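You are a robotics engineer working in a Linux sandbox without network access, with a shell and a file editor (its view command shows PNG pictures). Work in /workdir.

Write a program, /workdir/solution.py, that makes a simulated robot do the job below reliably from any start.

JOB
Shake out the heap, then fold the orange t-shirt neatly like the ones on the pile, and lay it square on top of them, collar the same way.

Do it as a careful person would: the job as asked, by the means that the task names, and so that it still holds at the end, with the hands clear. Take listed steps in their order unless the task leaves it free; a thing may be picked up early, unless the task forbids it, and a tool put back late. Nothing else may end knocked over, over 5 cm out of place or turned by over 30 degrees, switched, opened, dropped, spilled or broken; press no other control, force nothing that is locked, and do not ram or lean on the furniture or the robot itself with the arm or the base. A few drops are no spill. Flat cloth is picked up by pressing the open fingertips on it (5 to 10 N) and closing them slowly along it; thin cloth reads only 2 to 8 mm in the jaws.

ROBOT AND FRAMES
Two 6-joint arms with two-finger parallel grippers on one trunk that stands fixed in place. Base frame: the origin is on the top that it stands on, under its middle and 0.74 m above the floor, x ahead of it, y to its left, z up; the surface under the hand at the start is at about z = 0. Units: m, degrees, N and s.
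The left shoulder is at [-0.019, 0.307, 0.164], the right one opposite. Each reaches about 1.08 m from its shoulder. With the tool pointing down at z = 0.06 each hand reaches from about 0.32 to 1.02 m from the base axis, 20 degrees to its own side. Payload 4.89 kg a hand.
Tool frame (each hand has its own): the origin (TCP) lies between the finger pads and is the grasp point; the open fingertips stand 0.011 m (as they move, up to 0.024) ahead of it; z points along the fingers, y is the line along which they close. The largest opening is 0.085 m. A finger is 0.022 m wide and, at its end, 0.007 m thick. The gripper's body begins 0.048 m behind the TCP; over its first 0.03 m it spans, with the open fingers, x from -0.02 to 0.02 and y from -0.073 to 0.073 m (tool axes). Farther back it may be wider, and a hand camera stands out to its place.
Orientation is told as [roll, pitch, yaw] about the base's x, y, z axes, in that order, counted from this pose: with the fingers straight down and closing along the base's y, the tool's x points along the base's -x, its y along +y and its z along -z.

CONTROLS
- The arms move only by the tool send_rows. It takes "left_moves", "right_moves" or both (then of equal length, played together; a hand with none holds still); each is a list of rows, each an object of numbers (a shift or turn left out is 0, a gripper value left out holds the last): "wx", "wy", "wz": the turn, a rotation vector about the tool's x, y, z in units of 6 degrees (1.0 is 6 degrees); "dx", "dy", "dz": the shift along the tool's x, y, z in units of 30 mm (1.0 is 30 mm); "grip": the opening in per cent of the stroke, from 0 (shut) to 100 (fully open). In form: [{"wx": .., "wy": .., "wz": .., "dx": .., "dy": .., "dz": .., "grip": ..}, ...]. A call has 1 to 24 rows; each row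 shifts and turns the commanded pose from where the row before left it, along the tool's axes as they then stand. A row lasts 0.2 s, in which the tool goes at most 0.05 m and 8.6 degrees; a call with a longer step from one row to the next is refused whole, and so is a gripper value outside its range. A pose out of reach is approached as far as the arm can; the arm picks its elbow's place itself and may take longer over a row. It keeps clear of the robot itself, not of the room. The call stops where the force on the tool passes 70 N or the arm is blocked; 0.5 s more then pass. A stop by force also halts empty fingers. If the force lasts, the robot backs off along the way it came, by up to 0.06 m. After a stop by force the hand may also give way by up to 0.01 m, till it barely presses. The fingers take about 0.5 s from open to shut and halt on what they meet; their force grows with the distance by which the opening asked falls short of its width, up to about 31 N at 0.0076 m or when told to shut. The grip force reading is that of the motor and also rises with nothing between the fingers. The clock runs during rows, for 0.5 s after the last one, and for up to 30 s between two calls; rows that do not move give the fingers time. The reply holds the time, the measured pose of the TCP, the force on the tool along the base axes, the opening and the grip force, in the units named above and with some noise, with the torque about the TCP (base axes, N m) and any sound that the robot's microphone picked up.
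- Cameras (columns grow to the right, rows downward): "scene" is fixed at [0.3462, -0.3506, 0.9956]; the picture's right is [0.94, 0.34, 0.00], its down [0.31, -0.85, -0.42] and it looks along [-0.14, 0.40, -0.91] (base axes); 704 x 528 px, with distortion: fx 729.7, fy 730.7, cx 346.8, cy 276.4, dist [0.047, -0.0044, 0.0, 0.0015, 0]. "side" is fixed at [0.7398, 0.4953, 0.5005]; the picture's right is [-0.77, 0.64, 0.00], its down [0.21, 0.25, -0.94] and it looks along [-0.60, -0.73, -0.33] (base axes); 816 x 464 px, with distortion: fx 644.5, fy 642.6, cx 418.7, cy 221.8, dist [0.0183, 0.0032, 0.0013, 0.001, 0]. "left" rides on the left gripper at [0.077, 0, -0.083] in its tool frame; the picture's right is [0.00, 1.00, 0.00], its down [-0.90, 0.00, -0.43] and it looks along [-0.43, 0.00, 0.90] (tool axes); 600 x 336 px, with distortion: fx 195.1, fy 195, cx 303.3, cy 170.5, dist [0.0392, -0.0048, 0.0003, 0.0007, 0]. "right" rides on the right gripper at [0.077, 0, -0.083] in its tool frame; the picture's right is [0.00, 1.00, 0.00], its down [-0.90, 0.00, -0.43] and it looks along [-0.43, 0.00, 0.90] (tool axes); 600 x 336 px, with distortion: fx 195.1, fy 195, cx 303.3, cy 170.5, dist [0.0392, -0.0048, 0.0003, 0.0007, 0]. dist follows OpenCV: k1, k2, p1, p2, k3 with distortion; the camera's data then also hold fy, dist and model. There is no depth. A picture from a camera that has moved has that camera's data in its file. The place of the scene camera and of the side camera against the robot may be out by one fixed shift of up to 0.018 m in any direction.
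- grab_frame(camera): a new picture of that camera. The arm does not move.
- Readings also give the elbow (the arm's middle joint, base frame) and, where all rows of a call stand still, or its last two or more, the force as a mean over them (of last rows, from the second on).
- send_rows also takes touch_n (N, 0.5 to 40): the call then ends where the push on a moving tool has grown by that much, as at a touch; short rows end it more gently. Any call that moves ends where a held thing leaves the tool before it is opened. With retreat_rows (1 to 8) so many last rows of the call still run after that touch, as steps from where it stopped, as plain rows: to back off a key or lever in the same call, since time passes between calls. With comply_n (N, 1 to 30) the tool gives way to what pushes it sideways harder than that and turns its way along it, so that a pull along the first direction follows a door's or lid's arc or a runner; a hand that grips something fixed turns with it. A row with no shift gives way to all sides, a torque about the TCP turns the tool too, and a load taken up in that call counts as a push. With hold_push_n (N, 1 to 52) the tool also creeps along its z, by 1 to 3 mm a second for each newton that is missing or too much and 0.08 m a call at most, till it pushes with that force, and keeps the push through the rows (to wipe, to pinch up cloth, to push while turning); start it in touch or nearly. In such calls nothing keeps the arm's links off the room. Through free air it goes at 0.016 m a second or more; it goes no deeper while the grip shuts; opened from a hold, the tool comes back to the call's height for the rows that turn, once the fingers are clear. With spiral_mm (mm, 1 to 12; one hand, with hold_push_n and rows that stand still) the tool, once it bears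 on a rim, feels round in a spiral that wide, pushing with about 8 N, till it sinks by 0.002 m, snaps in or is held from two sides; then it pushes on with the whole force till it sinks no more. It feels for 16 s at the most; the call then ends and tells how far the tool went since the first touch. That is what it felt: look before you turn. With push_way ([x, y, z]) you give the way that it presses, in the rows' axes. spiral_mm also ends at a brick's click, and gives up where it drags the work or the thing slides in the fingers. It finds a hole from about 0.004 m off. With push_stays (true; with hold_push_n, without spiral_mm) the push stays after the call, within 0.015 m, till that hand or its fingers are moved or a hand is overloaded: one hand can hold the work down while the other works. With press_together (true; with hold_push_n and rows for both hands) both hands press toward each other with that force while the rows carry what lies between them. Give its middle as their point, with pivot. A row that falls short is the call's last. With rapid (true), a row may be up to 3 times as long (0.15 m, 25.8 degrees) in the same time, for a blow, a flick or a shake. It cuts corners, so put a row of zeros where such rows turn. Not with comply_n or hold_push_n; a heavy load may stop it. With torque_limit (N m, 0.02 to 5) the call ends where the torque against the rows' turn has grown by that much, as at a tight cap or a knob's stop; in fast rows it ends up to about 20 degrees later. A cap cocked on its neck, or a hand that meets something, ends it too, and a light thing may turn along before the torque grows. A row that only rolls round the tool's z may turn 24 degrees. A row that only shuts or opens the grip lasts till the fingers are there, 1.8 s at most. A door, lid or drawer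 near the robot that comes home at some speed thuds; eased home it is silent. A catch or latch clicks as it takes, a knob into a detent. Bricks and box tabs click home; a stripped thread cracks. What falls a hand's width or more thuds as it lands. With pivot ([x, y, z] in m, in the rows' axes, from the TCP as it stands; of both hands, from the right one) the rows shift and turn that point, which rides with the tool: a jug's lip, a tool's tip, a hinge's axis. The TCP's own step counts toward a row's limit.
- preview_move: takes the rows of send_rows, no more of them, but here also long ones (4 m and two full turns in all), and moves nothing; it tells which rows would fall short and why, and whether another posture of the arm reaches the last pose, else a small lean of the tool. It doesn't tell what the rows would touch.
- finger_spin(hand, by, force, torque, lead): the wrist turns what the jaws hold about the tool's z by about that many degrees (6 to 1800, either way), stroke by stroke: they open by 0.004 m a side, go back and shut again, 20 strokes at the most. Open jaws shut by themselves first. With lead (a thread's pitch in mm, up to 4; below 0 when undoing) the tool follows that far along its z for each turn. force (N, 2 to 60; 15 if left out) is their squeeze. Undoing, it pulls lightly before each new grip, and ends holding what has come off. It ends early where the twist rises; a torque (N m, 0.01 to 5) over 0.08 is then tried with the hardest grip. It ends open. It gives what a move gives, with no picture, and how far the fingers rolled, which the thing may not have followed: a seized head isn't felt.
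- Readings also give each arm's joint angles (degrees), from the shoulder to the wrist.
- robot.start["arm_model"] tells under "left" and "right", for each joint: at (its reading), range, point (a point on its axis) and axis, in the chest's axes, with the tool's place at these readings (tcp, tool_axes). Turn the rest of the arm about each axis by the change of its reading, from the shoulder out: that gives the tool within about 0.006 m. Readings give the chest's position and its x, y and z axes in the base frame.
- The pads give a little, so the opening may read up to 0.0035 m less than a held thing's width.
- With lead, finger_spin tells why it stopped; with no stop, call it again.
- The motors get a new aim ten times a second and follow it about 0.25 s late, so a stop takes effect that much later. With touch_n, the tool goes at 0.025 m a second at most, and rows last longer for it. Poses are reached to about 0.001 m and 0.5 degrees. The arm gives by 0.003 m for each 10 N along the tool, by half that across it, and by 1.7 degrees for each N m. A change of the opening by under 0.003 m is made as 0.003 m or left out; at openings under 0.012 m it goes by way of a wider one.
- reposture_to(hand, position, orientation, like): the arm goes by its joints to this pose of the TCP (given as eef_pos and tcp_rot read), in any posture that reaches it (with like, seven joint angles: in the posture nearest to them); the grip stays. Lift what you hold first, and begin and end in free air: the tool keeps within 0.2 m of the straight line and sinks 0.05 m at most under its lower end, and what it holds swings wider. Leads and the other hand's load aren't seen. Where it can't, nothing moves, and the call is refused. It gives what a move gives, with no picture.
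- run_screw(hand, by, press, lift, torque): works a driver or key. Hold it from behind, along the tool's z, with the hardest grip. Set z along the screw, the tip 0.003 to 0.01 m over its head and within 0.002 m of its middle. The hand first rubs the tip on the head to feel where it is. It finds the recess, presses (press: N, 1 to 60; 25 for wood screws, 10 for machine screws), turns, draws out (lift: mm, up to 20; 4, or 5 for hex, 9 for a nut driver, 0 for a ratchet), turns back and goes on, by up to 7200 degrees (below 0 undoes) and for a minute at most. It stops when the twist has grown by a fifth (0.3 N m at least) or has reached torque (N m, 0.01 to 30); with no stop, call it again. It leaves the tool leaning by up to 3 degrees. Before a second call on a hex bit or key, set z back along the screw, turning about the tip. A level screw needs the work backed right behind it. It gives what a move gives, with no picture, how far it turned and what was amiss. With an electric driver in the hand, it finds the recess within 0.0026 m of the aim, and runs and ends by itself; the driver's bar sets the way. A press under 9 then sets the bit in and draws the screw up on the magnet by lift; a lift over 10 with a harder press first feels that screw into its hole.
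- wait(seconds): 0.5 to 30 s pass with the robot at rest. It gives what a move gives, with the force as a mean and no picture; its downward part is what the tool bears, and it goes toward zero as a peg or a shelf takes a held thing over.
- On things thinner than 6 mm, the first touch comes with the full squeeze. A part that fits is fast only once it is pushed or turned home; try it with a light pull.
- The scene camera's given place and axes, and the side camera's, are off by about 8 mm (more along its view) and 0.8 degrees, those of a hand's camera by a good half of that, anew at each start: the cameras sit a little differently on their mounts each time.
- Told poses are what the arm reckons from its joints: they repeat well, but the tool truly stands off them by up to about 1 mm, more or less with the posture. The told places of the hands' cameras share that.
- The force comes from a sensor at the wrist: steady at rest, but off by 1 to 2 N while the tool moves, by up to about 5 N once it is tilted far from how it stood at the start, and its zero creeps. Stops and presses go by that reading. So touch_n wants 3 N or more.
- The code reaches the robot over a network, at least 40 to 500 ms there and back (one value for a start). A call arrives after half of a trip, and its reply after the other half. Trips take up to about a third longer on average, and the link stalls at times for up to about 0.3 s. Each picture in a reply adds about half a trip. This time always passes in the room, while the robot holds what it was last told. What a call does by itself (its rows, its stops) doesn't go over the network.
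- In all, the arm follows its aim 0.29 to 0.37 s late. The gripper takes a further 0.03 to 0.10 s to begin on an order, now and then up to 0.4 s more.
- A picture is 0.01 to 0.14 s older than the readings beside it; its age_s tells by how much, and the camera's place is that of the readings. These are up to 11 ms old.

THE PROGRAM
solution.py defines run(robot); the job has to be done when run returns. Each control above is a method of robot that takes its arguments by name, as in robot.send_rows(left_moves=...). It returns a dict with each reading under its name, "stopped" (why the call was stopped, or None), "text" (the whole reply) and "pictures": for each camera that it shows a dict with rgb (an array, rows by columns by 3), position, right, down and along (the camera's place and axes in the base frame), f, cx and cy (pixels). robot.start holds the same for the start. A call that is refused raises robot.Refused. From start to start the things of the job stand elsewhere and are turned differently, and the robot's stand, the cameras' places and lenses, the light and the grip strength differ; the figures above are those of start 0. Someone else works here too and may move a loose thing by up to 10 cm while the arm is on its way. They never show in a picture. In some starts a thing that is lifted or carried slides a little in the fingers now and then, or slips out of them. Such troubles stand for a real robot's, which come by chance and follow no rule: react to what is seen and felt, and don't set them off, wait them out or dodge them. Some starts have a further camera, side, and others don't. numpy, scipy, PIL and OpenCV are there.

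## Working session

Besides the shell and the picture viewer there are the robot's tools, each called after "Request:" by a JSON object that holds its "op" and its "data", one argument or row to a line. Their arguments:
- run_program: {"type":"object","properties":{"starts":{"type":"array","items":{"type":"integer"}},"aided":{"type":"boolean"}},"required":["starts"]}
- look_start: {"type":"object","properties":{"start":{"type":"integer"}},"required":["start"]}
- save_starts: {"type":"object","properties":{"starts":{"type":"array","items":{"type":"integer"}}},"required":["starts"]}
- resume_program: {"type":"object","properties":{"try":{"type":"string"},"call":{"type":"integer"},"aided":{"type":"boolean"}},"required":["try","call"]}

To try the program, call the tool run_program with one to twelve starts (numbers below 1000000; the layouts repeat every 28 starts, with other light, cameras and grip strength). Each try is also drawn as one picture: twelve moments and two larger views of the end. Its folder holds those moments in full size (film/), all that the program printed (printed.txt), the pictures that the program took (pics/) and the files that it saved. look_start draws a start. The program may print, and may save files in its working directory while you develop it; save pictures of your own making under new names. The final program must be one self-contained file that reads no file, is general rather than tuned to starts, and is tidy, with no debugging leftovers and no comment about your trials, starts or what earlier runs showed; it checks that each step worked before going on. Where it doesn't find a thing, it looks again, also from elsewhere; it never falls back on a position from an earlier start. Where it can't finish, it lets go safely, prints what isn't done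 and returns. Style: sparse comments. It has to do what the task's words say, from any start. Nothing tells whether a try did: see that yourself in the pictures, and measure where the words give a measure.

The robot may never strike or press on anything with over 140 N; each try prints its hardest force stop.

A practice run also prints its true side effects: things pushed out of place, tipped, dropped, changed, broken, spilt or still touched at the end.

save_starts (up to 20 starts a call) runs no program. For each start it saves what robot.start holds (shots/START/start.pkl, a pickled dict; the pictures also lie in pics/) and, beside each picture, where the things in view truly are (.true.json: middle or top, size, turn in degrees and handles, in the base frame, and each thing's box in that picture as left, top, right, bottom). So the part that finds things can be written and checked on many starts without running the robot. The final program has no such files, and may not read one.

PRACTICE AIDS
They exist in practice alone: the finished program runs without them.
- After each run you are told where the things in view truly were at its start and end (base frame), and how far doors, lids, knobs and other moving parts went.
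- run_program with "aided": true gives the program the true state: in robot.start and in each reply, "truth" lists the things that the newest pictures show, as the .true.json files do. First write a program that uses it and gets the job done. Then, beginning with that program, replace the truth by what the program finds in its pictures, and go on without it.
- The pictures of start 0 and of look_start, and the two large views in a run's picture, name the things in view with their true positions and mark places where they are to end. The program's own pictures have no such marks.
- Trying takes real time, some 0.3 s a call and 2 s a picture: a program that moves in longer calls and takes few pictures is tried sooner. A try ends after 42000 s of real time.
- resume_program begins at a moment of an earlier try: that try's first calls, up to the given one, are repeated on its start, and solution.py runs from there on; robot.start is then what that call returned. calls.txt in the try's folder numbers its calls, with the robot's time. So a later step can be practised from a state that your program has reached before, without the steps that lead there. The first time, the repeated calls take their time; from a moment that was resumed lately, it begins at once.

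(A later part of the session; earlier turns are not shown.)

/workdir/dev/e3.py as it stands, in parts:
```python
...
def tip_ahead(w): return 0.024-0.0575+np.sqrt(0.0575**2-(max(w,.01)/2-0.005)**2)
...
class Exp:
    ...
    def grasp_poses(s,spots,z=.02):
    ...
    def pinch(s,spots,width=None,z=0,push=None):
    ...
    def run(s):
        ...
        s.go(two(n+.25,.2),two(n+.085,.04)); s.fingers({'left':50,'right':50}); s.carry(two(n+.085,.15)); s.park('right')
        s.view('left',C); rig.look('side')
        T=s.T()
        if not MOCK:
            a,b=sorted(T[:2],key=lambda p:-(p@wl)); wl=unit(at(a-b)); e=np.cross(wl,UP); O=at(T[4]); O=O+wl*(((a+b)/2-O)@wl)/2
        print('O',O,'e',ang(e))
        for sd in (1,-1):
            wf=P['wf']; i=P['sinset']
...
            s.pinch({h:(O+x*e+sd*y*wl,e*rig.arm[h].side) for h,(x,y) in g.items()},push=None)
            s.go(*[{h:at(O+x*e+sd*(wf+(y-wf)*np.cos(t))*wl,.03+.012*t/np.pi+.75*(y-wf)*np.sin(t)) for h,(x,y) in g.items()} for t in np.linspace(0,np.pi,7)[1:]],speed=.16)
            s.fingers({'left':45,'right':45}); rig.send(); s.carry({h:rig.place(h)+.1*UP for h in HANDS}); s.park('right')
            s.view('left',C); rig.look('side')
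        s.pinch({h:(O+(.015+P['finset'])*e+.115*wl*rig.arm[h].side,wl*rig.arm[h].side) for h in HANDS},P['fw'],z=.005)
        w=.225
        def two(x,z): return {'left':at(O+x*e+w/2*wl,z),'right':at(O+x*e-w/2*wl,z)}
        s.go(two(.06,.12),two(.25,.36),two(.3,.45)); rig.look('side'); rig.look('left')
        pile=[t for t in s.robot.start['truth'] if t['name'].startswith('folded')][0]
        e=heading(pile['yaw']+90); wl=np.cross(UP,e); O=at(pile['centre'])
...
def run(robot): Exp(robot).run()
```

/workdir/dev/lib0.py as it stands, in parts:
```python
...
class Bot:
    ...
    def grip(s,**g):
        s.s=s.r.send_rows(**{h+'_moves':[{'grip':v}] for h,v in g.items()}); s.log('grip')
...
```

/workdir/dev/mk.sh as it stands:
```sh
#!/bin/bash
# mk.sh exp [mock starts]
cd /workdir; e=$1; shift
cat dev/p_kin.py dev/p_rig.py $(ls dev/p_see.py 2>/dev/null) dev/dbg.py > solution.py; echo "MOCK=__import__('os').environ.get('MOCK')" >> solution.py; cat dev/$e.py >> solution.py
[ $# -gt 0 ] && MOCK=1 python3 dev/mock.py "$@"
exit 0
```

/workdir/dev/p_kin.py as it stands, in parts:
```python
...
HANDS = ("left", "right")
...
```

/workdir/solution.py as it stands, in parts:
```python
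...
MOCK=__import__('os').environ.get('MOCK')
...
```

```bash
cd /workdir && python3 - <<'E'
s=open('dev/e3.py').read()
s=s.replace("""            g={'left':(.335,.235-i),'right':(.13,.285-i)}
            s.pinch({h:(O+x*e+sd*y*wl,e*rig.arm[h].side) for h,(x,y) in g.items()},push=None)
""","""            for g in ({'left':(.335,.235-i),'right':(.13,.285-i)},{'left':(.345,.235-i),'right':(.16,.26-i)},{'left':(.345,.235-i),'right':(.17,.24-i)},{'left':(.345,.21-i),'right':(.17,.22-i)},{'right':(.2,.235-i)}):
                try: s.grasp_poses({h:(O+x*e+sd*y*wl,e*rig.arm[h].side) for h,(x,y) in g.items()},.024); break
                except Failed: pass
            print('side',g)
            s.pinch({h:(O+x*e+sd*y*wl,e*rig.arm[h].side) for h,(x,y) in g.items()},push=None)
""")
open('dev/e3.py','w').write(s)
E
for i in 1 2 5 6 7 8 9 11 16 22 24 26; do echo == $i; dev/mk.sh e3 $i 2>&1 | grep -A1 -E "^side|in run$|Failed|Error" | grep -v -E "^ *[0-9]+ send|^--"| tail -5| cut -c1-200; done
```

```text
== 1
side {'left': (0.335, 0.217), 'right': (0.13, 0.26699999999999996)}
side {'left': (0.335, 0.217), 'right': (0.13, 0.26699999999999996)}
== 2
side {'left': (0.335, 0.217), 'right': (0.13, 0.26699999999999996)}
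side {'left': (0.335, 0.217), 'right': (0.13, 0.26699999999999996)}
== 5
side {'left': (0.335, 0.217), 'right': (0.13, 0.26699999999999996)}
side {'left': (0.335, 0.217), 'right': (0.13, 0.26699999999999996)}
== 6
    def run(robot): Exp(robot).run()
  File "solution.py", line 616, in run
    s.pinch({h:(O+x*e+sd*y*wl,e*rig.arm[h].side) for h,(x,y) in g.items()},push=None)
    raise Failed('no grasp pose')
Failed: no grasp pose
== 7
    def run(robot): Exp(robot).run()
  File "solution.py", line 616, in run
    s.pinch({h:(O+x*e+sd*y*wl,e*rig.arm[h].side) for h,(x,y) in g.items()},push=None)
    raise Failed('no grasp pose')
Failed: no grasp pose
== 8
side {'left': (0.345, 0.22299999999999998), 'right': (0.16, 0.248)}
side {'left': (0.335, 0.22299999999999998), 'right': (0.13, 0.27299999999999996)}
== 9
side {'left': (0.335, 0.217), 'right': (0.13, 0.26699999999999996)}
side {'left': (0.335, 0.217), 'right': (0.13, 0.26699999999999996)}
== 11
side {'left': (0.335, 0.217), 'right': (0.13, 0.26699999999999996)}
side {'left': (0.335, 0.217), 'right': (0.13, 0.26699999999999996)}
== 16
    def run(robot): Exp(robot).run()
  File "solution.py", line 616, in run
    s.pinch({h:(O+x*e+sd*y*wl,e*rig.arm[h].side) for h,(x,y) in g.items()},push=None)
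    raise Failed('no grasp pose')
Failed: no grasp pose
== 22
side {'left': (0.345, 0.22699999999999998), 'right': (0.16, 0.252)}
side {'left': (0.335, 0.22699999999999998), 'right': (0.13, 0.27699999999999997)}
== 24
side {'left': (0.335, 0.217), 'right': (0.13, 0.26699999999999996)}
side {'left': (0.335, 0.217), 'right': (0.13, 0.26699999999999996)}
== 26
side {'left': (0.335, 0.217), 'right': (0.13, 0.26699999999999996)}
side {'left': (0.335, 0.217), 'right': (0.13, 0.26699999999999996)}
```

```bash
cd /workdir && python3 - <<'E'
s=open('dev/e3.py').read()
s=s.replace("""                try: s.grasp_poses({h:(O+x*e+sd*y*wl,e*rig.arm[h].side) for h,(x,y) in g.items()},.024); break""","""                for h in HANDS: rig.grip[h]=P['width']/.85
                try: s.grasp_poses({h:(O+x*e+sd*y*wl,e*rig.arm[h].side) for h,(x,y) in g.items()},tip_ahead(P['width']/1000)+.005); break""")
s=s.replace("{'left':(.345,.21-i),'right':(.17,.22-i)},{'right':(.2,.235-i)}","{'left':(.345,.23-i),'right':(.15,.21-i)},{'left':(.35,.23-i),'right':(.13,.19-i)}")
open('dev/e3.py','w').write(s)
E
for i in 1 6 7 8 16 22; do echo == $i; dev/mk.sh e3 $i 2>&1 | grep -A1 -E "^side|in run$|Failed|Error" | grep -v -E "^ *[0-9]+ send|^--"| tail -5| cut -c1-200; done
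```

```text
== 1
side {'left': (0.335, 0.217), 'right': (0.13, 0.26699999999999996)}
side {'left': (0.335, 0.217), 'right': (0.13, 0.26699999999999996)}
== 6
side {'left': (0.345, 0.205), 'right': (0.16, 0.23)}
side {'left': (0.335, 0.205), 'right': (0.13, 0.255)}
== 7
side {'left': (0.345, 0.217), 'right': (0.16, 0.24200000000000002)}
side {'left': (0.335, 0.217), 'right': (0.13, 0.26699999999999996)}
== 8
side {'left': (0.345, 0.22299999999999998), 'right': (0.16, 0.248)}
side {'left': (0.335, 0.22299999999999998), 'right': (0.13, 0.27299999999999996)}
== 16
side {'left': (0.345, 0.217), 'right': (0.16, 0.24200000000000002)}
side {'left': (0.335, 0.217), 'right': (0.13, 0.26699999999999996)}
== 22
side {'left': (0.345, 0.22699999999999998), 'right': (0.16, 0.252)}
side {'left': (0.335, 0.22699999999999998), 'right': (0.13, 0.27699999999999997)}
```

```bash
cd /workdir && python3 - <<'E'
s=open('dev/e3.py').read()
s=s.replace("def run(robot): Exp(robot).run()","""def run(robot):
    try: Exp(robot).run()
    except (Failed,ValueError,TypeError) as e:
        import traceback; traceback.print_exc(file=_sys.stdout)
        if MOCK: raise""")
open('dev/e3.py','w').write(s)
E
dev/mk.sh e3 5 | tail -2
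```

```text
106 grab_frame side
107 grab_frame scene
```

Request:
{"op": "run_program", "data": {
  "starts": [1,2,5,6,7,8,9,11,16,22,24,26],
  "aided": true
}}

```text
start 1: the program ran to its end; ended at 253 s after 107 calls; force stops 0; side effects: none; picture: runs/006_start1/film.png
truly, at the start (base frame, m): orange t-shirt middle [0.22, -0.123, 0.044], its own corners (two of the hem, then the upper outer ends) [[0.28, -0.051, 0.004], [0.225, -0.144, 0.002], [0.188, 0.022, 0.012], [0.311, -0.116, 0.001]], the middle of its top edge [0.12, -0.178, 0.005], 12% lying open; folded orange t-shirt middle [0.548, -0.406, 0.029], turned -34.0 degrees; folded orange t-shirt middle [0.541, -0.397, 0.009], turned -37.0 degrees
truly, at the end (base frame, m): orange t-shirt middle [0.542, -0.352, 0.05], its own corners (two of the hem, then the upper outer ends) [[0.568, -0.285, 0.05], [0.378, -0.278, 0.009], [0.394, -0.27, 0.004], [0.688, -0.358, 0.04]], the middle of its top edge [0.58, -0.372, 0.059], 28% lying open; folded orange t-shirt middle [0.542, -0.412, 0.029], turned -39.0 degrees; folded orange t-shirt middle [0.541, -0.397, 0.009], turned -37.0 degrees
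-0.022, 0.002] open 0.52 top 0.044
 83 grab_frame side
side {'left': (0.335, 0.217), 'right': (0.13, 0.26699999999999996)}
 84 send5 rapid t=177.1 r=3043  |l 0.627 -0.090 0.082 F-0.2,-0.4,0.9 o55.2 |r 0.463 -0.218 0.085 F0.4,0.4,-0.7 o54.8
 85 send2 t=178.6 r=3051  |l 0.631 -0.091 0.025 F0.1,0.2,0.9 o55.2 |r 0.462 -0.218 0.027 F-2.9,0.9,9.1 o56.4
 86 send7 hold_ t=200.6 r=3411  |l 0.632 -0.091 0.023 F-1.2,1.2,8.5 o0.0 |r 0.463 -0.217 0.027 F-0.3,2.8,6.0 o2.4
 87 send12 t=204.3 r=3469  |l 0.564 0.060 0.040 F-0.2,0.0,0.6 o0.0 |r 0.357 0.024 0.040 F0.1,0.6,0.7 o2.4
 88 send3 t=206.2 r=3496  |l 0.564 0.060 0.040 F-0.2,0.0,0.2 o38.0 |r 0.357 0.024 0.040 F0.1,0.9,0.1 o38.0
 89 send3 t=208.0 r=3515  |l 0.563 0.059 0.139 F0.3,-0.1,0.4 o38.0 |r 0.358 0.024 0.140 F-0.7,1.1,-0.8 o38.4
 90 send13 rapid t=211.8 r=3520  |l 0.336 -0.066 0.399 F-0.1,1.0,-0.5 o85.2 |r 0.417 -0.500 0.380 F-0.1,1.4,-0.7 o38.4
 91 grab_frame left
      T [[0.313, -0.063, 0.008], [0.205, 0.218, 0.014], [0.151, 0.198, 0.023], [0.336, -0.082, 0.048]] [0.241, -0.03, 0.002] open 0.4 top 0.056
 92 grab_frame side
 93 send7 rapid t=216.0 r=3526  |l 0.223 0.094 0.087 F-0.1,-0.4,0.8 o70.0 |r 0.316 -0.116 0.086 F0.0,1.3,-0.3 o70.4
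 94 send2 t=217.8 r=3538  |l 0.225 0.096 0.025 F0.2,0.1,1.0 o70.4 |r 0.317 -0.116 0.027 F-0.2,1.6,5.6 o71.2
 95 send7 hold_ t=226.9 r=3698  |l 0.225 0.094 0.026 F0.7,-0.7,5.7 o5.6 |r 0.317 -0.116 0.031 F0.3,0.5,6.6 o7.2
 96 send11 t=230.6 r=3752  |l 0.468 0.197 0.447 F-0.7,-0.2,-0.1 o3.6 |r 0.557 -0.007 0.446 F-1.4,1.1,-0.5 o6.4
 97 grab_frame side
 98 grab_frame left
      T [[0.57, 0.11, -0.098], [0.477, 0.217, -0.084], [0.414, 0.228, 0.236], [0.575, 0.036, 0.439]] [0.502, 0.082, 0.31] open 0.1 top 0.454
 99 send15 t=236.5 r=3825  |l 0.393 -0.363 0.456 F-1.3,-1.5,2.4 o3.6 |r 0.568 -0.501 0.457 F0.7,0.7,-0.5 o6.0
100 send16 t=240.8 r=3895  |l 0.544 -0.213 0.076 F0.2,-0.8,1.4 o3.6 |r 0.731 -0.339 0.076 F-1.0,-0.7,3.4 o6.4
101 grab_frame side
102 send3 t=243.9 r=3947  |l 0.545 -0.212 0.075 F0.1,-0.5,1.0 o42.8 |r 0.730 -0.338 0.076 F0.5,1.2,-1.0 o42.0
103 send3 t=245.7 r=3970  |l 0.554 -0.194 0.200 F0.0,-0.7,0.2 o42.8 |r 0.742 -0.321 0.198 F-0.7,1.5,-0.7 o42.4
104 send17 rapid t=250.4 r=3975  |l 0.420 0.500 0.379 F-0.1,-0.2,0.4 o42.8 |r 0.601 -0.405 0.399 F0.6,1.6,-1.6 o84.8
105 grab_frame right
      T [[0.568, -0.285, 0.05], [0.378, -0.278, 0.009], [0.394, -0.27, 0.004], [0.688, -0.358, 0.04]] [0.58, -0.372, 0.059] open 0.28 top 0.101
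106 grab_frame side
107 grab_frame scene

start 2: the program ran to its end; ended at 161 s after 86 calls; force stops 1, the hardest at 70 N; side effects: none; picture: runs/006_start2/film.png
truly, at the start (base frame, m): orange t-shirt middle [0.22, -0.052, 0.044], its own corners (two of the hem, then the upper outer ends) [[0.28, 0.02, 0.004], [0.225, -0.073, 0.002], [0.188, 0.093, 0.012], [0.311, -0.046, 0.001]], the middle of its top edge [0.12, -0.108, 0.005], 12% lying open; folded orange t-shirt middle [0.589, -0.248, 0.029], turned -30.0 degrees; folded orange t-shirt middle [0.585, -0.243, 0.009], turned -32.0 degrees
truly, at the end (base frame, m): orange t-shirt middle [0.373, 0.051, 0.011], its own corners (two of the hem, then the upper outer ends) [[0.45, -0.162, 0.028], [0.212, 0.248, 0.016], [0.163, 0.228, 0.018], [0.429, -0.2, 0.002]], the middle of its top edge [0.256, -0.027, 0.002], 47% lying open; folded orange t-shirt middle [0.592, -0.226, 0.029], turned -23.0 degrees; folded orange t-shirt middle [0.592, -0.228, 0.009], turned -26.0 degrees
 0.142 F0.0,-0.2,-0.9 o38.1 |r 0.374 0.039 0.140 F-0.1,-0.6,-0.4 o38.1
 80 send12 rapid t=152.0 r=2722  |l 0.381 -0.045 0.399 F-0.7,0.0,-0.1 o85.3 |r 0.421 -0.500 0.380 F0.6,-0.6,-0.1 o38.1
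 81 grab_frame left
      T [[0.449, -0.166, 0.022], [0.212, 0.248, 0.016], [0.163, 0.228, 0.018], [0.43, -0.202, 0.003]] [0.257, -0.028, 0.002] open 0.48 top 0.071
 82 grab_frame side
side {'left': (0.335, 0.217), 'right': (0.13, 0.26699999999999996)}
 83 send5 rapid t=155.2 r=2726  |l 0.658 -0.059 0.083 F-0.3,-0.4,-0.1 o55.1 |r 0.503 -0.200 0.084 F0.2,-0.2,0.1 o54.8
 84 send2 t=156.4 r=2735 stopped in row 2 (right hand): the force on the tool passed its limit at 70 N (the readings are from after the stop); the commanded pose is now the measured one |l 0.660 -0.057 0.056 F0.2,-0.6,-1.0 o55.9 |r 0.504 -0.198 0.057 F0.5,-0.6,0.6 o54.8
      X ['stops so far: 1, the hardest at 70 N', 'stopped in row 2 (right hand): the force on the tool passed its limit at 70 N (the readings are from after the stop); the commanded pose is now the measured one']
 85 send7 hold_ t=159.6 r=2788 stopped in row 7 (right hand): the held thing left the tool; the commanded pose is now the measured one |l 0.660 -0.059 0.061 F-0.1,-0.1,2.7 o0.0 |r 0.504 -0.198 0.060 F0.2,-0.8,3.2 o0.0
      X ['stops so far: 1, the hardest at 70 N', 'stopped in row 7 (right hand): the held thing left the tool; the commanded pose is now the measured one']
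 86 send12 t=160.8 r=2801 stopped in row 3 (right hand): the held thing left the tool; the commanded pose is now the measured one |l 0.650 -0.041 0.067 F-0.4,-0.4,-0.5 o0.0 |r 0.489 -0.173 0.088 F0.8,-1.0,-0.5 o0.0
      X ['stops so far: 1, the hardest at 70 N', 'stopped in row 3 (right hand): the held thing left the tool; the commanded pose is now the measured one']
Traceback (most recent call last):
  File "solution.py", line 630, in run
    try: Exp(robot).run()
         ~~~~~~~~~~~~~~^^
  File "solution.py", line 618, in run
    s.go(*[{h:at(O+x*e+sd*(wf+(y-wf)*np.cos(t))*wl,.03+.012*t/np.pi+.75*(y-wf)*np.sin(t)) for h,(x,y) in g.items()} for t in np.linspace(0,np.pi,7)[1:]],speed=.16)
    ~~~~^^^^^^^^^^^^^^^^^^^^^^^^^^^^^^^^^^^^^^^^^^^^^^^^^^^^^^^^^^^^^^^^^^^^^^^^^^^^^^^^^^^^^^^^^^^^^^^^^^^^^^^^^^^^^^^^^^^^^^^^^^^^^^^^^^^^^^^^^^^^^^^^^^^^^^^^^^^
  File "solution.py", line 478, in go
    if st: raise Failed(st)
           ^^^^^^^^^^^^^^^^
<run_path>.Failed: stopped in row 3 (right hand): the held thing left the tool; the commanded pose is now the measured one

start 5: the program ran to its end; ended at 177 s after 89 calls; force stops 0; side effects: none; picture: runs/006_start5/film.png
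truly, at the start (base frame, m): orange t-shirt middle [0.22, -0.123, 0.044], its own corners (two of the hem, then the upper outer ends) [[0.28, -0.051, 0.004], [0.225, -0.144, 0.002], [0.188, 0.022, 0.012], [0.311, -0.116, 0.001]], the middle of its top edge [0.12, -0.178, 0.005], 12% lying open; folded orange t-shirt middle [0.593, -0.359, 0.029], turned -23.0 degrees; folded orange t-shirt middle [0.594, -0.361, 0.009], turned -25.0 degrees
truly, at the end (base frame, m): orange t-shirt middle [0.623, -0.314, 0.054], its own corners (two of the hem, then the upper outer ends) [[0.568, -0.331, 0.049], [0.452, -0.248, 0.012], [0.517, -0.215, 0.054], [0.717, -0.249, 0.05]], the middle of its top edge [0.663, -0.299, 0.054], 28% lying open; folded orange t-shirt middle [0.59, -0.362, 0.029], turned -23.0 degrees; folded orange t-shirt middle [0.59, -0.364, 0.009], turned -26.0 degrees
, -0.035, 0.002] open 0.39 top 0.051
 65 grab_frame side
side {'left': (0.335, 0.217), 'right': (0.13, 0.26699999999999996)}
 66 send5 rapid t=130.2 r=2466  |l 0.624 -0.108 0.081 F-0.2,0.1,0.4 o55.1 |r 0.457 -0.229 0.085 F-0.1,-0.2,0.1 o55.1
 67 send2 t=131.4 r=2476  |l 0.628 -0.108 0.025 F-0.3,0.4,0.4 o55.1 |r 0.456 -0.229 0.025 F0.0,0.0,1.1 o55.1
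 68 send7 hold_ t=134.0 r=2538  |l 0.629 -0.107 0.024 F-2.8,3.6,7.5 o0.0 |r 0.456 -0.228 0.027 F-0.8,0.0,6.3 o1.7
 69 send12 t=137.3 r=2611  |l 0.569 0.044 0.039 F-0.1,0.1,0.1 o0.0 |r 0.358 0.015 0.041 F0.4,-0.8,2.0 o1.3
 70 send3 t=138.9 r=2649  |l 0.568 0.044 0.039 F0.4,0.1,0.5 o38.0 |r 0.358 0.015 0.040 F0.1,-0.1,0.8 o38.3
 71 send3 t=140.4 r=2675  |l 0.569 0.044 0.139 F-0.2,-0.3,-0.4 o38.0 |r 0.357 0.015 0.139 F0.5,-0.2,-0.6 o38.3
 72 send13 rapid t=143.8 r=2682  |l 0.336 -0.066 0.400 F0.1,0.1,-0.7 o85.1 |r 0.423 -0.499 0.379 F0.2,0.2,0.2 o38.3
 73 grab_frame left
      T [[0.318, -0.087, 0.007], [0.281, 0.0, 0.032], [0.308, 0.122, 0.022], [0.335, -0.087, 0.054]] [0.245, -0.046, 0.002] open 0.27 top 0.057
 74 grab_frame side
 75 send7 rapid t=146.4 r=2686  |l 0.227 0.092 0.086 F-0.4,0.2,0.5 o70.0 |r 0.314 -0.122 0.087 F0.3,0.0,0.6 o70.3
 76 send2 t=147.6 r=2701  |l 0.229 0.092 0.026 F-0.6,0.3,3.8 o70.3 |r 0.315 -0.121 0.029 F0.2,0.4,8.7 o71.3
 77 send7 hold_ t=156.0 r=2958  |l 0.230 0.092 0.029 F0.0,-0.5,7.0 o6.3 |r 0.314 -0.121 0.034 F0.3,-1.5,6.7 o6.3
 78 send11 t=159.8 r=3055  |l 0.475 0.185 0.448 F-0.5,0.5,0.5 o5.9 |r 0.557 -0.023 0.447 F0.6,0.0,-1.8 o5.0
 79 grab_frame side
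 80 grab_frame left
      T [[0.506, 0.153, 0.172], [0.586, 0.085, 0.095], [0.499, 0.222, 0.371], [0.566, 0.02, 0.44]] [0.491, 0.042, 0.324] open 0.11 top 0.458
 81 send16 t=164.5 r=3169  |l 0.440 -0.393 0.459 F-0.5,0.3,0.6 o5.0 |r 0.640 -0.488 0.457 F2.4,-1.7,-5.1 o4.3
 82 send16 t=168.5 r=3291  |l 0.550 -0.168 0.075 F-0.5,-0.8,2.4 o5.0 |r 0.758 -0.255 0.077 F1.3,-2.0,1.1 o4.3
 83 grab_frame side
 84 send3 t=170.4 r=3352  |l 0.551 -0.168 0.074 F-0.5,-0.1,0.5 o42.9 |r 0.757 -0.255 0.077 F1.5,-0.8,1.4 o42.2
 85 send3 t=171.9 r=3385  |l 0.560 -0.149 0.200 F-0.5,0.1,0.4 o42.9 |r 0.767 -0.238 0.199 F1.5,-1.0,-2.2 o42.2
 86 send17 rapid t=176.2 r=3398  |l 0.419 0.500 0.378 F-0.2,0.1,0.5 o42.9 |r 0.645 -0.354 0.400 F0.3,-0.3,0.6 o85.1
 87 grab_frame right
      T [[0.568, -0.331, 0.049], [0.452, -0.248, 0.012], [0.517, -0.215, 0.054], [0.717, -0.249, 0.05]] [0.663, -0.299, 0.054] open 0.28 top 0.11
 88 grab_frame side
 89 grab_frame scene

start 6: the program ran to its end; ended at 177 s after 102 calls; force stops 0; side effects: none; picture: runs/006_start6/film.png
truly, at the start (base frame, m): orange t-shirt middle [0.22, -0.123, 0.044], its own corners (two of the hem, then the upper outer ends) [[0.28, -0.051, 0.004], [0.225, -0.144, 0.002], [0.188, 0.022, 0.012], [0.311, -0.116, 0.001]], the middle of its top edge [0.12, -0.178, 0.005], 12% lying open; folded orange t-shirt middle [0.549, -0.305, 0.029], turned -55.0 degrees; folded orange t-shirt middle [0.55, -0.301, 0.009], turned -57.0 degrees
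truly, at the end (base frame, m): orange t-shirt middle [0.617, -0.3, 0.05], its own corners (two of the hem, then the upper outer ends) [[0.774, -0.377, 0.009], [0.549, -0.429, 0.041], [0.659, -0.142, 0.02], [0.74, -0.428, 0.005]], the middle of its top edge [0.626, -0.254, 0.062], 27% lying open; folded orange t-shirt middle [0.545, -0.312, 0.029], turned -58.0 degrees; folded orange t-shirt middle [0.551, -0.31, 0.009], turned -58.0 degrees
.4,-0.3 o55.7
 80 send2 t=139.0 r=2802  |l 0.611 -0.087 0.027 F2.4,4.3,6.1 o57.0 |r 0.449 -0.223 0.034 F-3.1,4.6,26.8 o62.7
 81 send7 hold_ t=141.2 r=2848 stopped in row 3 (right hand): the held thing left the tool; the commanded pose is now the measured one |l 0.609 -0.089 0.021 F-0.4,0.9,1.7 o44.8 |r 0.448 -0.224 0.034 F-0.6,2.1,3.5 o49.3
      X ['stopped in row 3 (right hand): the held thing left the tool; the commanded pose is now the measured one']
 82 send11 t=144.3 r=2876  |l 0.546 0.036 0.042 F0.6,-0.3,0.4 o0.0 |r 0.340 -0.011 0.042 F0.7,-0.2,-0.5 o24.3
 83 send3 t=145.8 r=2907  |l 0.546 0.036 0.042 F0.6,-0.5,0.7 o38.1 |r 0.340 -0.011 0.042 F0.5,0.1,-0.1 o38.1
 84 send3 t=147.4 r=2934  |l 0.545 0.036 0.141 F0.2,0.2,-0.2 o38.1 |r 0.340 -0.011 0.141 F0.1,0.1,-1.8 o38.1
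 85 send13 rapid t=150.8 r=2939  |l 0.337 -0.066 0.401 F0.1,-0.4,-0.4 o84.8 |r 0.422 -0.499 0.380 F0.6,1.2,-0.5 o38.1
 86 grab_frame left
      T [[0.395, -0.2, 0.015], [0.291, -0.02, 0.033], [0.243, 0.052, 0.048], [0.348, -0.22, 0.009]] [0.216, -0.064, 0.002] open 0.36 top 0.055
 87 grab_frame side
 88 send7 rapid t=153.4 r=2943  |l 0.203 0.068 0.081 F0.0,-0.3,0.2 o84.8 |r 0.310 -0.140 0.079 F0.7,-0.7,-0.2 o85.1
 89 send2 t=154.6 r=2956  |l 0.207 0.067 0.022 F0.1,0.8,6.7 o85.1 |r 0.309 -0.138 0.021 F-0.2,-0.1,1.1 o85.1
 90 send7 hold_ t=158.8 r=3067  |l 0.207 0.066 0.033 F0.4,-0.2,6.9 o8.3 |r 0.310 -0.137 0.031 F1.4,1.2,8.5 o6.4
 91 send11 t=161.8 r=3147  |l 0.435 0.180 0.447 F0.5,0.0,-0.8 o8.3 |r 0.537 -0.023 0.446 F-0.7,0.3,-3.0 o6.1
 92 grab_frame side
 93 grab_frame left
      T [[0.551, -0.078, 0.376], [0.613, 0.03, 0.073], [0.493, 0.167, 0.432], [0.522, -0.088, 0.361]] [0.463, 0.061, 0.364] open 0.11 top 0.463
 94 send12 t=165.6 r=3234  |l 0.380 -0.282 0.460 F0.5,1.1,-0.1 o8.0 |r 0.507 -0.467 0.459 F0.9,1.4,-1.0 o5.8
 95 send13 t=169.0 r=3321  |l 0.616 -0.122 0.077 F-2.5,-0.7,5.3 o8.3 |r 0.744 -0.303 0.078 F-3.3,-2.2,6.5 o6.1
 96 grab_frame side
 97 send3 t=171.8 r=3405  |l 0.616 -0.122 0.078 F-0.1,0.1,0.4 o42.2 |r 0.744 -0.303 0.079 F0.1,0.3,-1.2 o42.9
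 98 send3 t=173.2 r=3429  |l 0.630 -0.111 0.197 F0.5,0.7,-0.8 o42.2 |r 0.759 -0.295 0.197 F0.3,0.3,-1.0 o42.9
 99 send14 rapid t=176.8 r=3440  |l 0.419 0.499 0.380 F0.2,0.1,0.0 o42.2 |r 0.601 -0.294 0.400 F0.8,1.0,0.0 o85.1
100 grab_frame right
      T [[0.774, -0.377, 0.009], [0.549, -0.429, 0.041], [0.659, -0.142, 0.02], [0.74, -0.428, 0.005]] [0.626, -0.254, 0.062] open 0.27 top 0.093
101 grab_frame side
102 grab_frame scene

start 7: the program ran to its end; ended at 238 s after 109 calls; force stops 1, the hardest at 70 N; side effects: none; picture: runs/006_start7/film.png
truly, at the start (base frame, m): orange t-shirt middle [0.22, -0.123, 0.044], its own corners (two of the hem, then the upper outer ends) [[0.28, -0.051, 0.004], [0.225, -0.144, 0.002], [0.188, 0.022, 0.012], [0.311, -0.116, 0.001]], the middle of its top edge [0.12, -0.178, 0.005], 12% lying open; folded orange t-shirt middle [0.61, -0.35, 0.029], turned -43.0 degrees; folded orange t-shirt middle [0.61, -0.343, 0.009], turned -46.0 degrees
truly, at the end (base frame, m): orange t-shirt middle [0.66, -0.373, 0.047], its own corners (two of the hem, then the upper outer ends) [[0.784, -0.409, 0.017], [0.673, -0.42, 0.041], [0.621, -0.245, 0.046], [0.733, -0.514, 0.001]], the middle of its top edge [0.751, -0.238, 0.042], 32% lying open; folded orange t-shirt middle [0.606, -0.348, 0.029], turned -44.0 degrees; folded orange t-shirt middle [0.606, -0.34, 0.009], turned -47.0 degrees
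638  |l 0.542 0.047 0.042 F0.4,0.1,-0.3 o38.0 |r 0.346 -0.037 0.041 F0.3,0.3,0.6 o38.0
      X ['stops so far: 1, the hardest at 70 N']
 91 send3 t=201.6 r=3651  |l 0.542 0.048 0.142 F0.4,-0.2,-0.3 o38.0 |r 0.347 -0.037 0.141 F1.3,-0.2,1.0 o38.0
      X ['stops so far: 1, the hardest at 70 N']
 92 send12 rapid t=204.8 r=3653  |l 0.337 -0.066 0.401 F0.2,0.1,-0.8 o84.8 |r 0.418 -0.500 0.380 F-0.2,0.4,0.0 o38.0
      X ['stops so far: 1, the hardest at 70 N']
 93 grab_frame left
      T [[0.462, -0.161, 0.026], [0.365, -0.051, 0.025], [0.32, -0.01, 0.024], [0.478, -0.147, 0.001]] [0.255, -0.126, 0.003] open 0.32 top 0.062
 94 grab_frame side
 95 send7 rapid t=207.6 r=3658  |l 0.202 0.001 0.086 F0.0,-0.7,-0.1 o70.7 |r 0.342 -0.183 0.085 F-0.8,1.1,0.0 o70.0
      X ['stops so far: 1, the hardest at 70 N']
 96 send2 t=208.8 r=3664  |l 0.203 0.001 0.026 F0.1,0.4,-0.2 o70.7 |r 0.342 -0.182 0.027 F0.0,1.7,2.1 o70.0
      X ['stops so far: 1, the hardest at 70 N']
 97 send7 hold_ t=217.3 r=3782  |l 0.203 0.001 0.028 F2.6,0.2,7.2 o7.9 |r 0.342 -0.181 0.032 F0.0,1.7,7.2 o7.9
      X ['stops so far: 1, the hardest at 70 N']
 98 send11 t=220.5 r=3823  |l 0.416 0.159 0.447 F0.5,-0.9,-1.3 o7.2 |r 0.550 -0.021 0.448 F1.0,0.2,0.8 o6.5
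      X ['stops so far: 1, the hardest at 70 N']
 99 grab_frame side
100 grab_frame left
      T [[0.613, -0.046, 0.339], [0.612, 0.084, 0.014], [0.471, 0.15, 0.312], [0.537, -0.095, 0.211]] [0.471, 0.04, 0.405] open 0.1 top 0.45
101 send13 t=224.9 r=3880  |l 0.437 -0.346 0.459 F0.1,0.4,-0.5 o7.2 |r 0.601 -0.500 0.459 F-2.2,2.2,-2.0 o5.9
      X ['stops so far: 1, the hardest at 70 N']
102 send14 t=228.5 r=3935  |l 0.637 -0.158 0.076 F-1.3,-1.5,0.7 o7.2 |r 0.800 -0.310 0.075 F-2.3,-1.5,5.6 o7.2
      X ['stops so far: 1, the hardest at 70 N']
103 grab_frame side
104 send3 t=231.4 r=3984  |l 0.637 -0.157 0.075 F-0.7,-0.4,-0.1 o42.5 |r 0.801 -0.310 0.075 F0.7,1.0,1.2 o42.8
      X ['stops so far: 1, the hardest at 70 N']
105 send3 t=232.9 r=4002  |l 0.651 -0.142 0.200 F0.3,-0.5,-0.9 o42.5 |r 0.814 -0.297 0.199 F0.3,0.2,0.2 o42.8
      X ['stops so far: 1, the hardest at 70 N']
106 send15 rapid t=236.8 r=4016  |l 0.419 0.499 0.380 F0.7,-0.5,-0.2 o42.5 |r 0.663 -0.344 0.400 F-0.6,0.9,0.5 o85.1
      X ['stops so far: 1, the hardest at 70 N']
107 grab_frame right
      T [[0.784, -0.409, 0.017], [0.673, -0.42, 0.041], [0.621, -0.245, 0.046], [0.733, -0.514, 0.001]] [0.751, -0.238, 0.042] open 0.32 top 0.098
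108 grab_frame side
109 grab_frame scene

start 8: the program ran to its end; ended at 206 s after 106 calls; force stops 0; side effects: none; picture: runs/006_start8/film.png
truly, at the start (base frame, m): orange t-shirt middle [0.22, -0.123, 0.044], its own corners (two of the hem, then the upper outer ends) [[0.28, -0.051, 0.004], [0.225, -0.144, 0.002], [0.188, 0.022, 0.012], [0.311, -0.116, 0.001]], the middle of its top edge [0.12, -0.178, 0.005], 12% lying open; folded orange t-shirt middle [0.588, -0.411, 0.029], turned -42.0 degrees; folded orange t-shirt middle [0.586, -0.403, 0.009], turned -44.0 degrees
truly, at the end (base frame, m): orange t-shirt middle [0.593, -0.358, 0.051], its own corners (two of the hem, then the upper outer ends) [[0.566, -0.31, 0.045], [0.406, -0.27, 0.008], [0.454, -0.276, 0.007], [0.785, -0.351, 0.039]], the middle of its top edge [0.613, -0.383, 0.064], 28% lying open; folded orange t-shirt middle [0.588, -0.411, 0.029], turned -41.0 degrees; folded orange t-shirt middle [0.586, -0.403, 0.009], turned -44.0 degrees
 top 0.044
 82 grab_frame side
side {'left': (0.335, 0.22299999999999998), 'right': (0.13, 0.27299999999999996)}
 83 send5 rapid t=156.9 r=2705  |l 0.607 -0.099 0.084 F-0.3,0.6,-0.2 o40.3 |r 0.442 -0.227 0.087 F-0.4,-0.5,0.2 o40.9
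 84 send2 t=158.2 r=2713  |l 0.609 -0.099 0.028 F0.0,0.5,-0.4 o40.3 |r 0.442 -0.227 0.027 F-0.1,-0.8,0.0 o40.9
 85 send7 hold_ t=161.7 r=2778  |l 0.610 -0.099 0.024 F-1.5,2.1,7.3 o0.0 |r 0.442 -0.226 0.026 F-0.7,0.8,6.6 o2.8
 86 send12 t=165.2 r=2856  |l 0.538 0.062 0.038 F-0.4,0.5,0.3 o0.0 |r 0.330 0.026 0.038 F0.2,-0.8,0.3 o2.8
 87 send3 t=167.0 r=2891  |l 0.538 0.062 0.038 F-0.3,0.5,0.0 o38.1 |r 0.330 0.026 0.038 F0.1,-0.4,0.1 o38.7
 88 send3 t=168.5 r=2913  |l 0.537 0.062 0.138 F0.0,1.5,0.0 o38.1 |r 0.330 0.026 0.137 F0.5,-0.4,-0.2 o38.7
 89 send13 rapid t=172.1 r=2916  |l 0.337 -0.066 0.401 F-0.7,-0.9,0.0 o84.9 |r 0.420 -0.499 0.380 F0.1,0.1,0.4 o38.7
 90 grab_frame left
      T [[0.3, -0.08, 0.011], [0.188, 0.202, 0.028], [0.123, 0.134, 0.023], [0.349, -0.053, 0.042]] [0.213, -0.028, 0.002] open 0.39 top 0.063
 91 grab_frame side
 92 send7 rapid t=175.5 r=2920  |l 0.199 0.091 0.086 F-0.3,0.4,-0.2 o70.1 |r 0.293 -0.120 0.085 F-0.2,-0.2,0.2 o70.7
 93 send2 t=176.8 r=2935  |l 0.200 0.092 0.026 F0.7,0.9,-0.4 o70.1 |r 0.293 -0.119 0.027 F-0.4,-0.3,4.8 o71.3
 94 send7 hold_ t=180.7 r=3032  |l 0.201 0.091 0.026 F0.8,0.1,3.7 o3.1 |r 0.293 -0.118 0.030 F0.1,-0.9,7.0 o7.7
 95 send11 t=184.9 r=3133  |l 0.441 0.195 0.448 F0.3,1.2,-0.2 o3.1 |r 0.532 -0.010 0.447 F0.8,-0.4,-1.0 o7.1
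 96 grab_frame side
 97 grab_frame left
      T [[0.552, 0.104, -0.059], [0.436, 0.222, -0.096], [0.403, 0.245, 0.241], [0.572, 0.011, 0.396]] [0.466, 0.076, 0.311] open 0.11 top 0.469
 98 send14 t=190.6 r=3257  |l 0.421 -0.363 0.458 F1.6,3.6,-0.3 o3.1 |r 0.578 -0.519 0.457 F-0.8,-0.5,0.2 o6.8
 99 send15 t=194.6 r=3351  |l 0.610 -0.217 0.075 F-1.0,-0.4,1.3 o3.1 |r 0.778 -0.369 0.076 F-2.8,-2.9,6.2 o6.8
100 grab_frame side
101 send3 t=198.6 r=3449  |l 0.610 -0.217 0.074 F-0.4,0.6,-0.2 o42.5 |r 0.778 -0.370 0.077 F-0.2,0.0,0.1 o42.5
102 send3 t=200.1 r=3475  |l 0.624 -0.202 0.200 F0.5,1.3,-0.2 o42.5 |r 0.792 -0.353 0.197 F-0.3,-0.8,0.0 o42.8
103 send16 rapid t=204.3 r=3487  |l 0.417 0.498 0.380 F-0.5,1.0,0.2 o42.5 |r 0.640 -0.411 0.399 F-1.2,-0.5,0.3 o85.3
104 grab_frame right
      T [[0.566, -0.31, 0.045], [0.406, -0.27, 0.008], [0.454, -0.276, 0.007], [0.785, -0.351, 0.039]] [0.613, -0.383, 0.064] open 0.28 top 0.095
105 grab_frame side
106 grab_frame scene

start 9: the program ran to its end; ended at 202 s after 115 calls; force stops 0; side effects: none; picture: runs/006_start9/film.png
truly, at the start (base frame, m): orange t-shirt middle [0.22, -0.123, 0.044], its own corners (two of the hem, then the upper outer ends) [[0.28, -0.051, 0.004], [0.225, -0.144, 0.002], [0.188, 0.022, 0.012], [0.311, -0.116, 0.001]], the middle of its top edge [0.12, -0.178, 0.005], 12% lying open; folded orange t-shirt middle [0.601, -0.354, 0.029], turned -48.0 degrees; folded orange t-shirt middle [0.606, -0.351, 0.009], turned -51.0 degrees
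truly, at the end (base frame, m): orange t-shirt middle [0.611, -0.315, 0.046], its own corners (two of the hem, then the upper outer ends) [[0.675, -0.301, 0.042], [0.414, -0.169, 0.014], [0.477, -0.2, 0.008], [0.796, -0.387, 0.001]], the middle of its top edge [0.645, -0.314, 0.052], 34% lying open; folded orange t-shirt middle [0.601, -0.354, 0.029], turned -48.0 degrees; folded orange t-shirt middle [0.606, -0.351, 0.009], turned -51.0 degrees
 F0.2,-0.2,0.4 o54.8
 93 send2 t=160.7 r=2812  |l 0.620 -0.067 0.024 F0.0,0.3,0.8 o54.8 |r 0.458 -0.201 0.024 F0.3,-0.1,1.4 o55.1
 94 send7 hold_ t=163.0 r=2851 stopped in row 5 (left hand): the held thing left the tool; the commanded pose is now the measured one |l 0.620 -0.066 0.023 F0.6,-0.3,0.8 o21.1 |r 0.458 -0.200 0.027 F0.1,0.9,2.6 o21.5
      X ['stopped in row 5 (left hand): the held thing left the tool; the commanded pose is now the measured one']
 95 send12 t=166.4 r=2881  |l 0.548 0.081 0.041 F0.0,0.1,0.4 o0.0 |r 0.343 0.036 0.041 F0.2,-0.2,0.3 o0.0
 96 send3 t=168.0 r=2903  |l 0.548 0.081 0.041 F-0.1,-0.2,0.4 o38.1 |r 0.342 0.036 0.041 F0.1,-0.1,0.1 o38.1
 97 send3 t=169.3 r=2914  |l 0.548 0.081 0.142 F0.1,0.1,0.1 o38.1 |r 0.342 0.036 0.142 F-0.6,0.0,0.2 o38.1
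 98 send13 rapid t=172.6 r=2917  |l 0.335 -0.066 0.399 F0.2,0.0,-0.1 o85.1 |r 0.422 -0.499 0.381 F0.6,0.3,0.0 o38.1
 99 grab_frame left
      T [[0.391, -0.206, 0.011], [0.192, 0.208, 0.012], [0.124, 0.181, 0.014], [0.326, -0.204, 0.025]] [0.223, -0.011, 0.002] open 0.5 top 0.044
100 grab_frame side
101 send7 rapid t=174.8 r=2920  |l 0.204 0.103 0.086 F0.3,0.1,0.3 o70.3 |r 0.307 -0.105 0.085 F0.4,-0.3,0.0 o69.9
102 send2 t=175.9 r=2928  |l 0.207 0.103 0.026 F0.2,0.0,0.3 o70.3 |r 0.307 -0.104 0.025 F0.3,-0.4,0.0 o69.9
103 send7 hold_ t=184.7 r=3115  |l 0.207 0.102 0.026 F1.1,-0.2,6.6 o5.2 |r 0.308 -0.104 0.028 F-1.5,-0.2,7.4 o5.9
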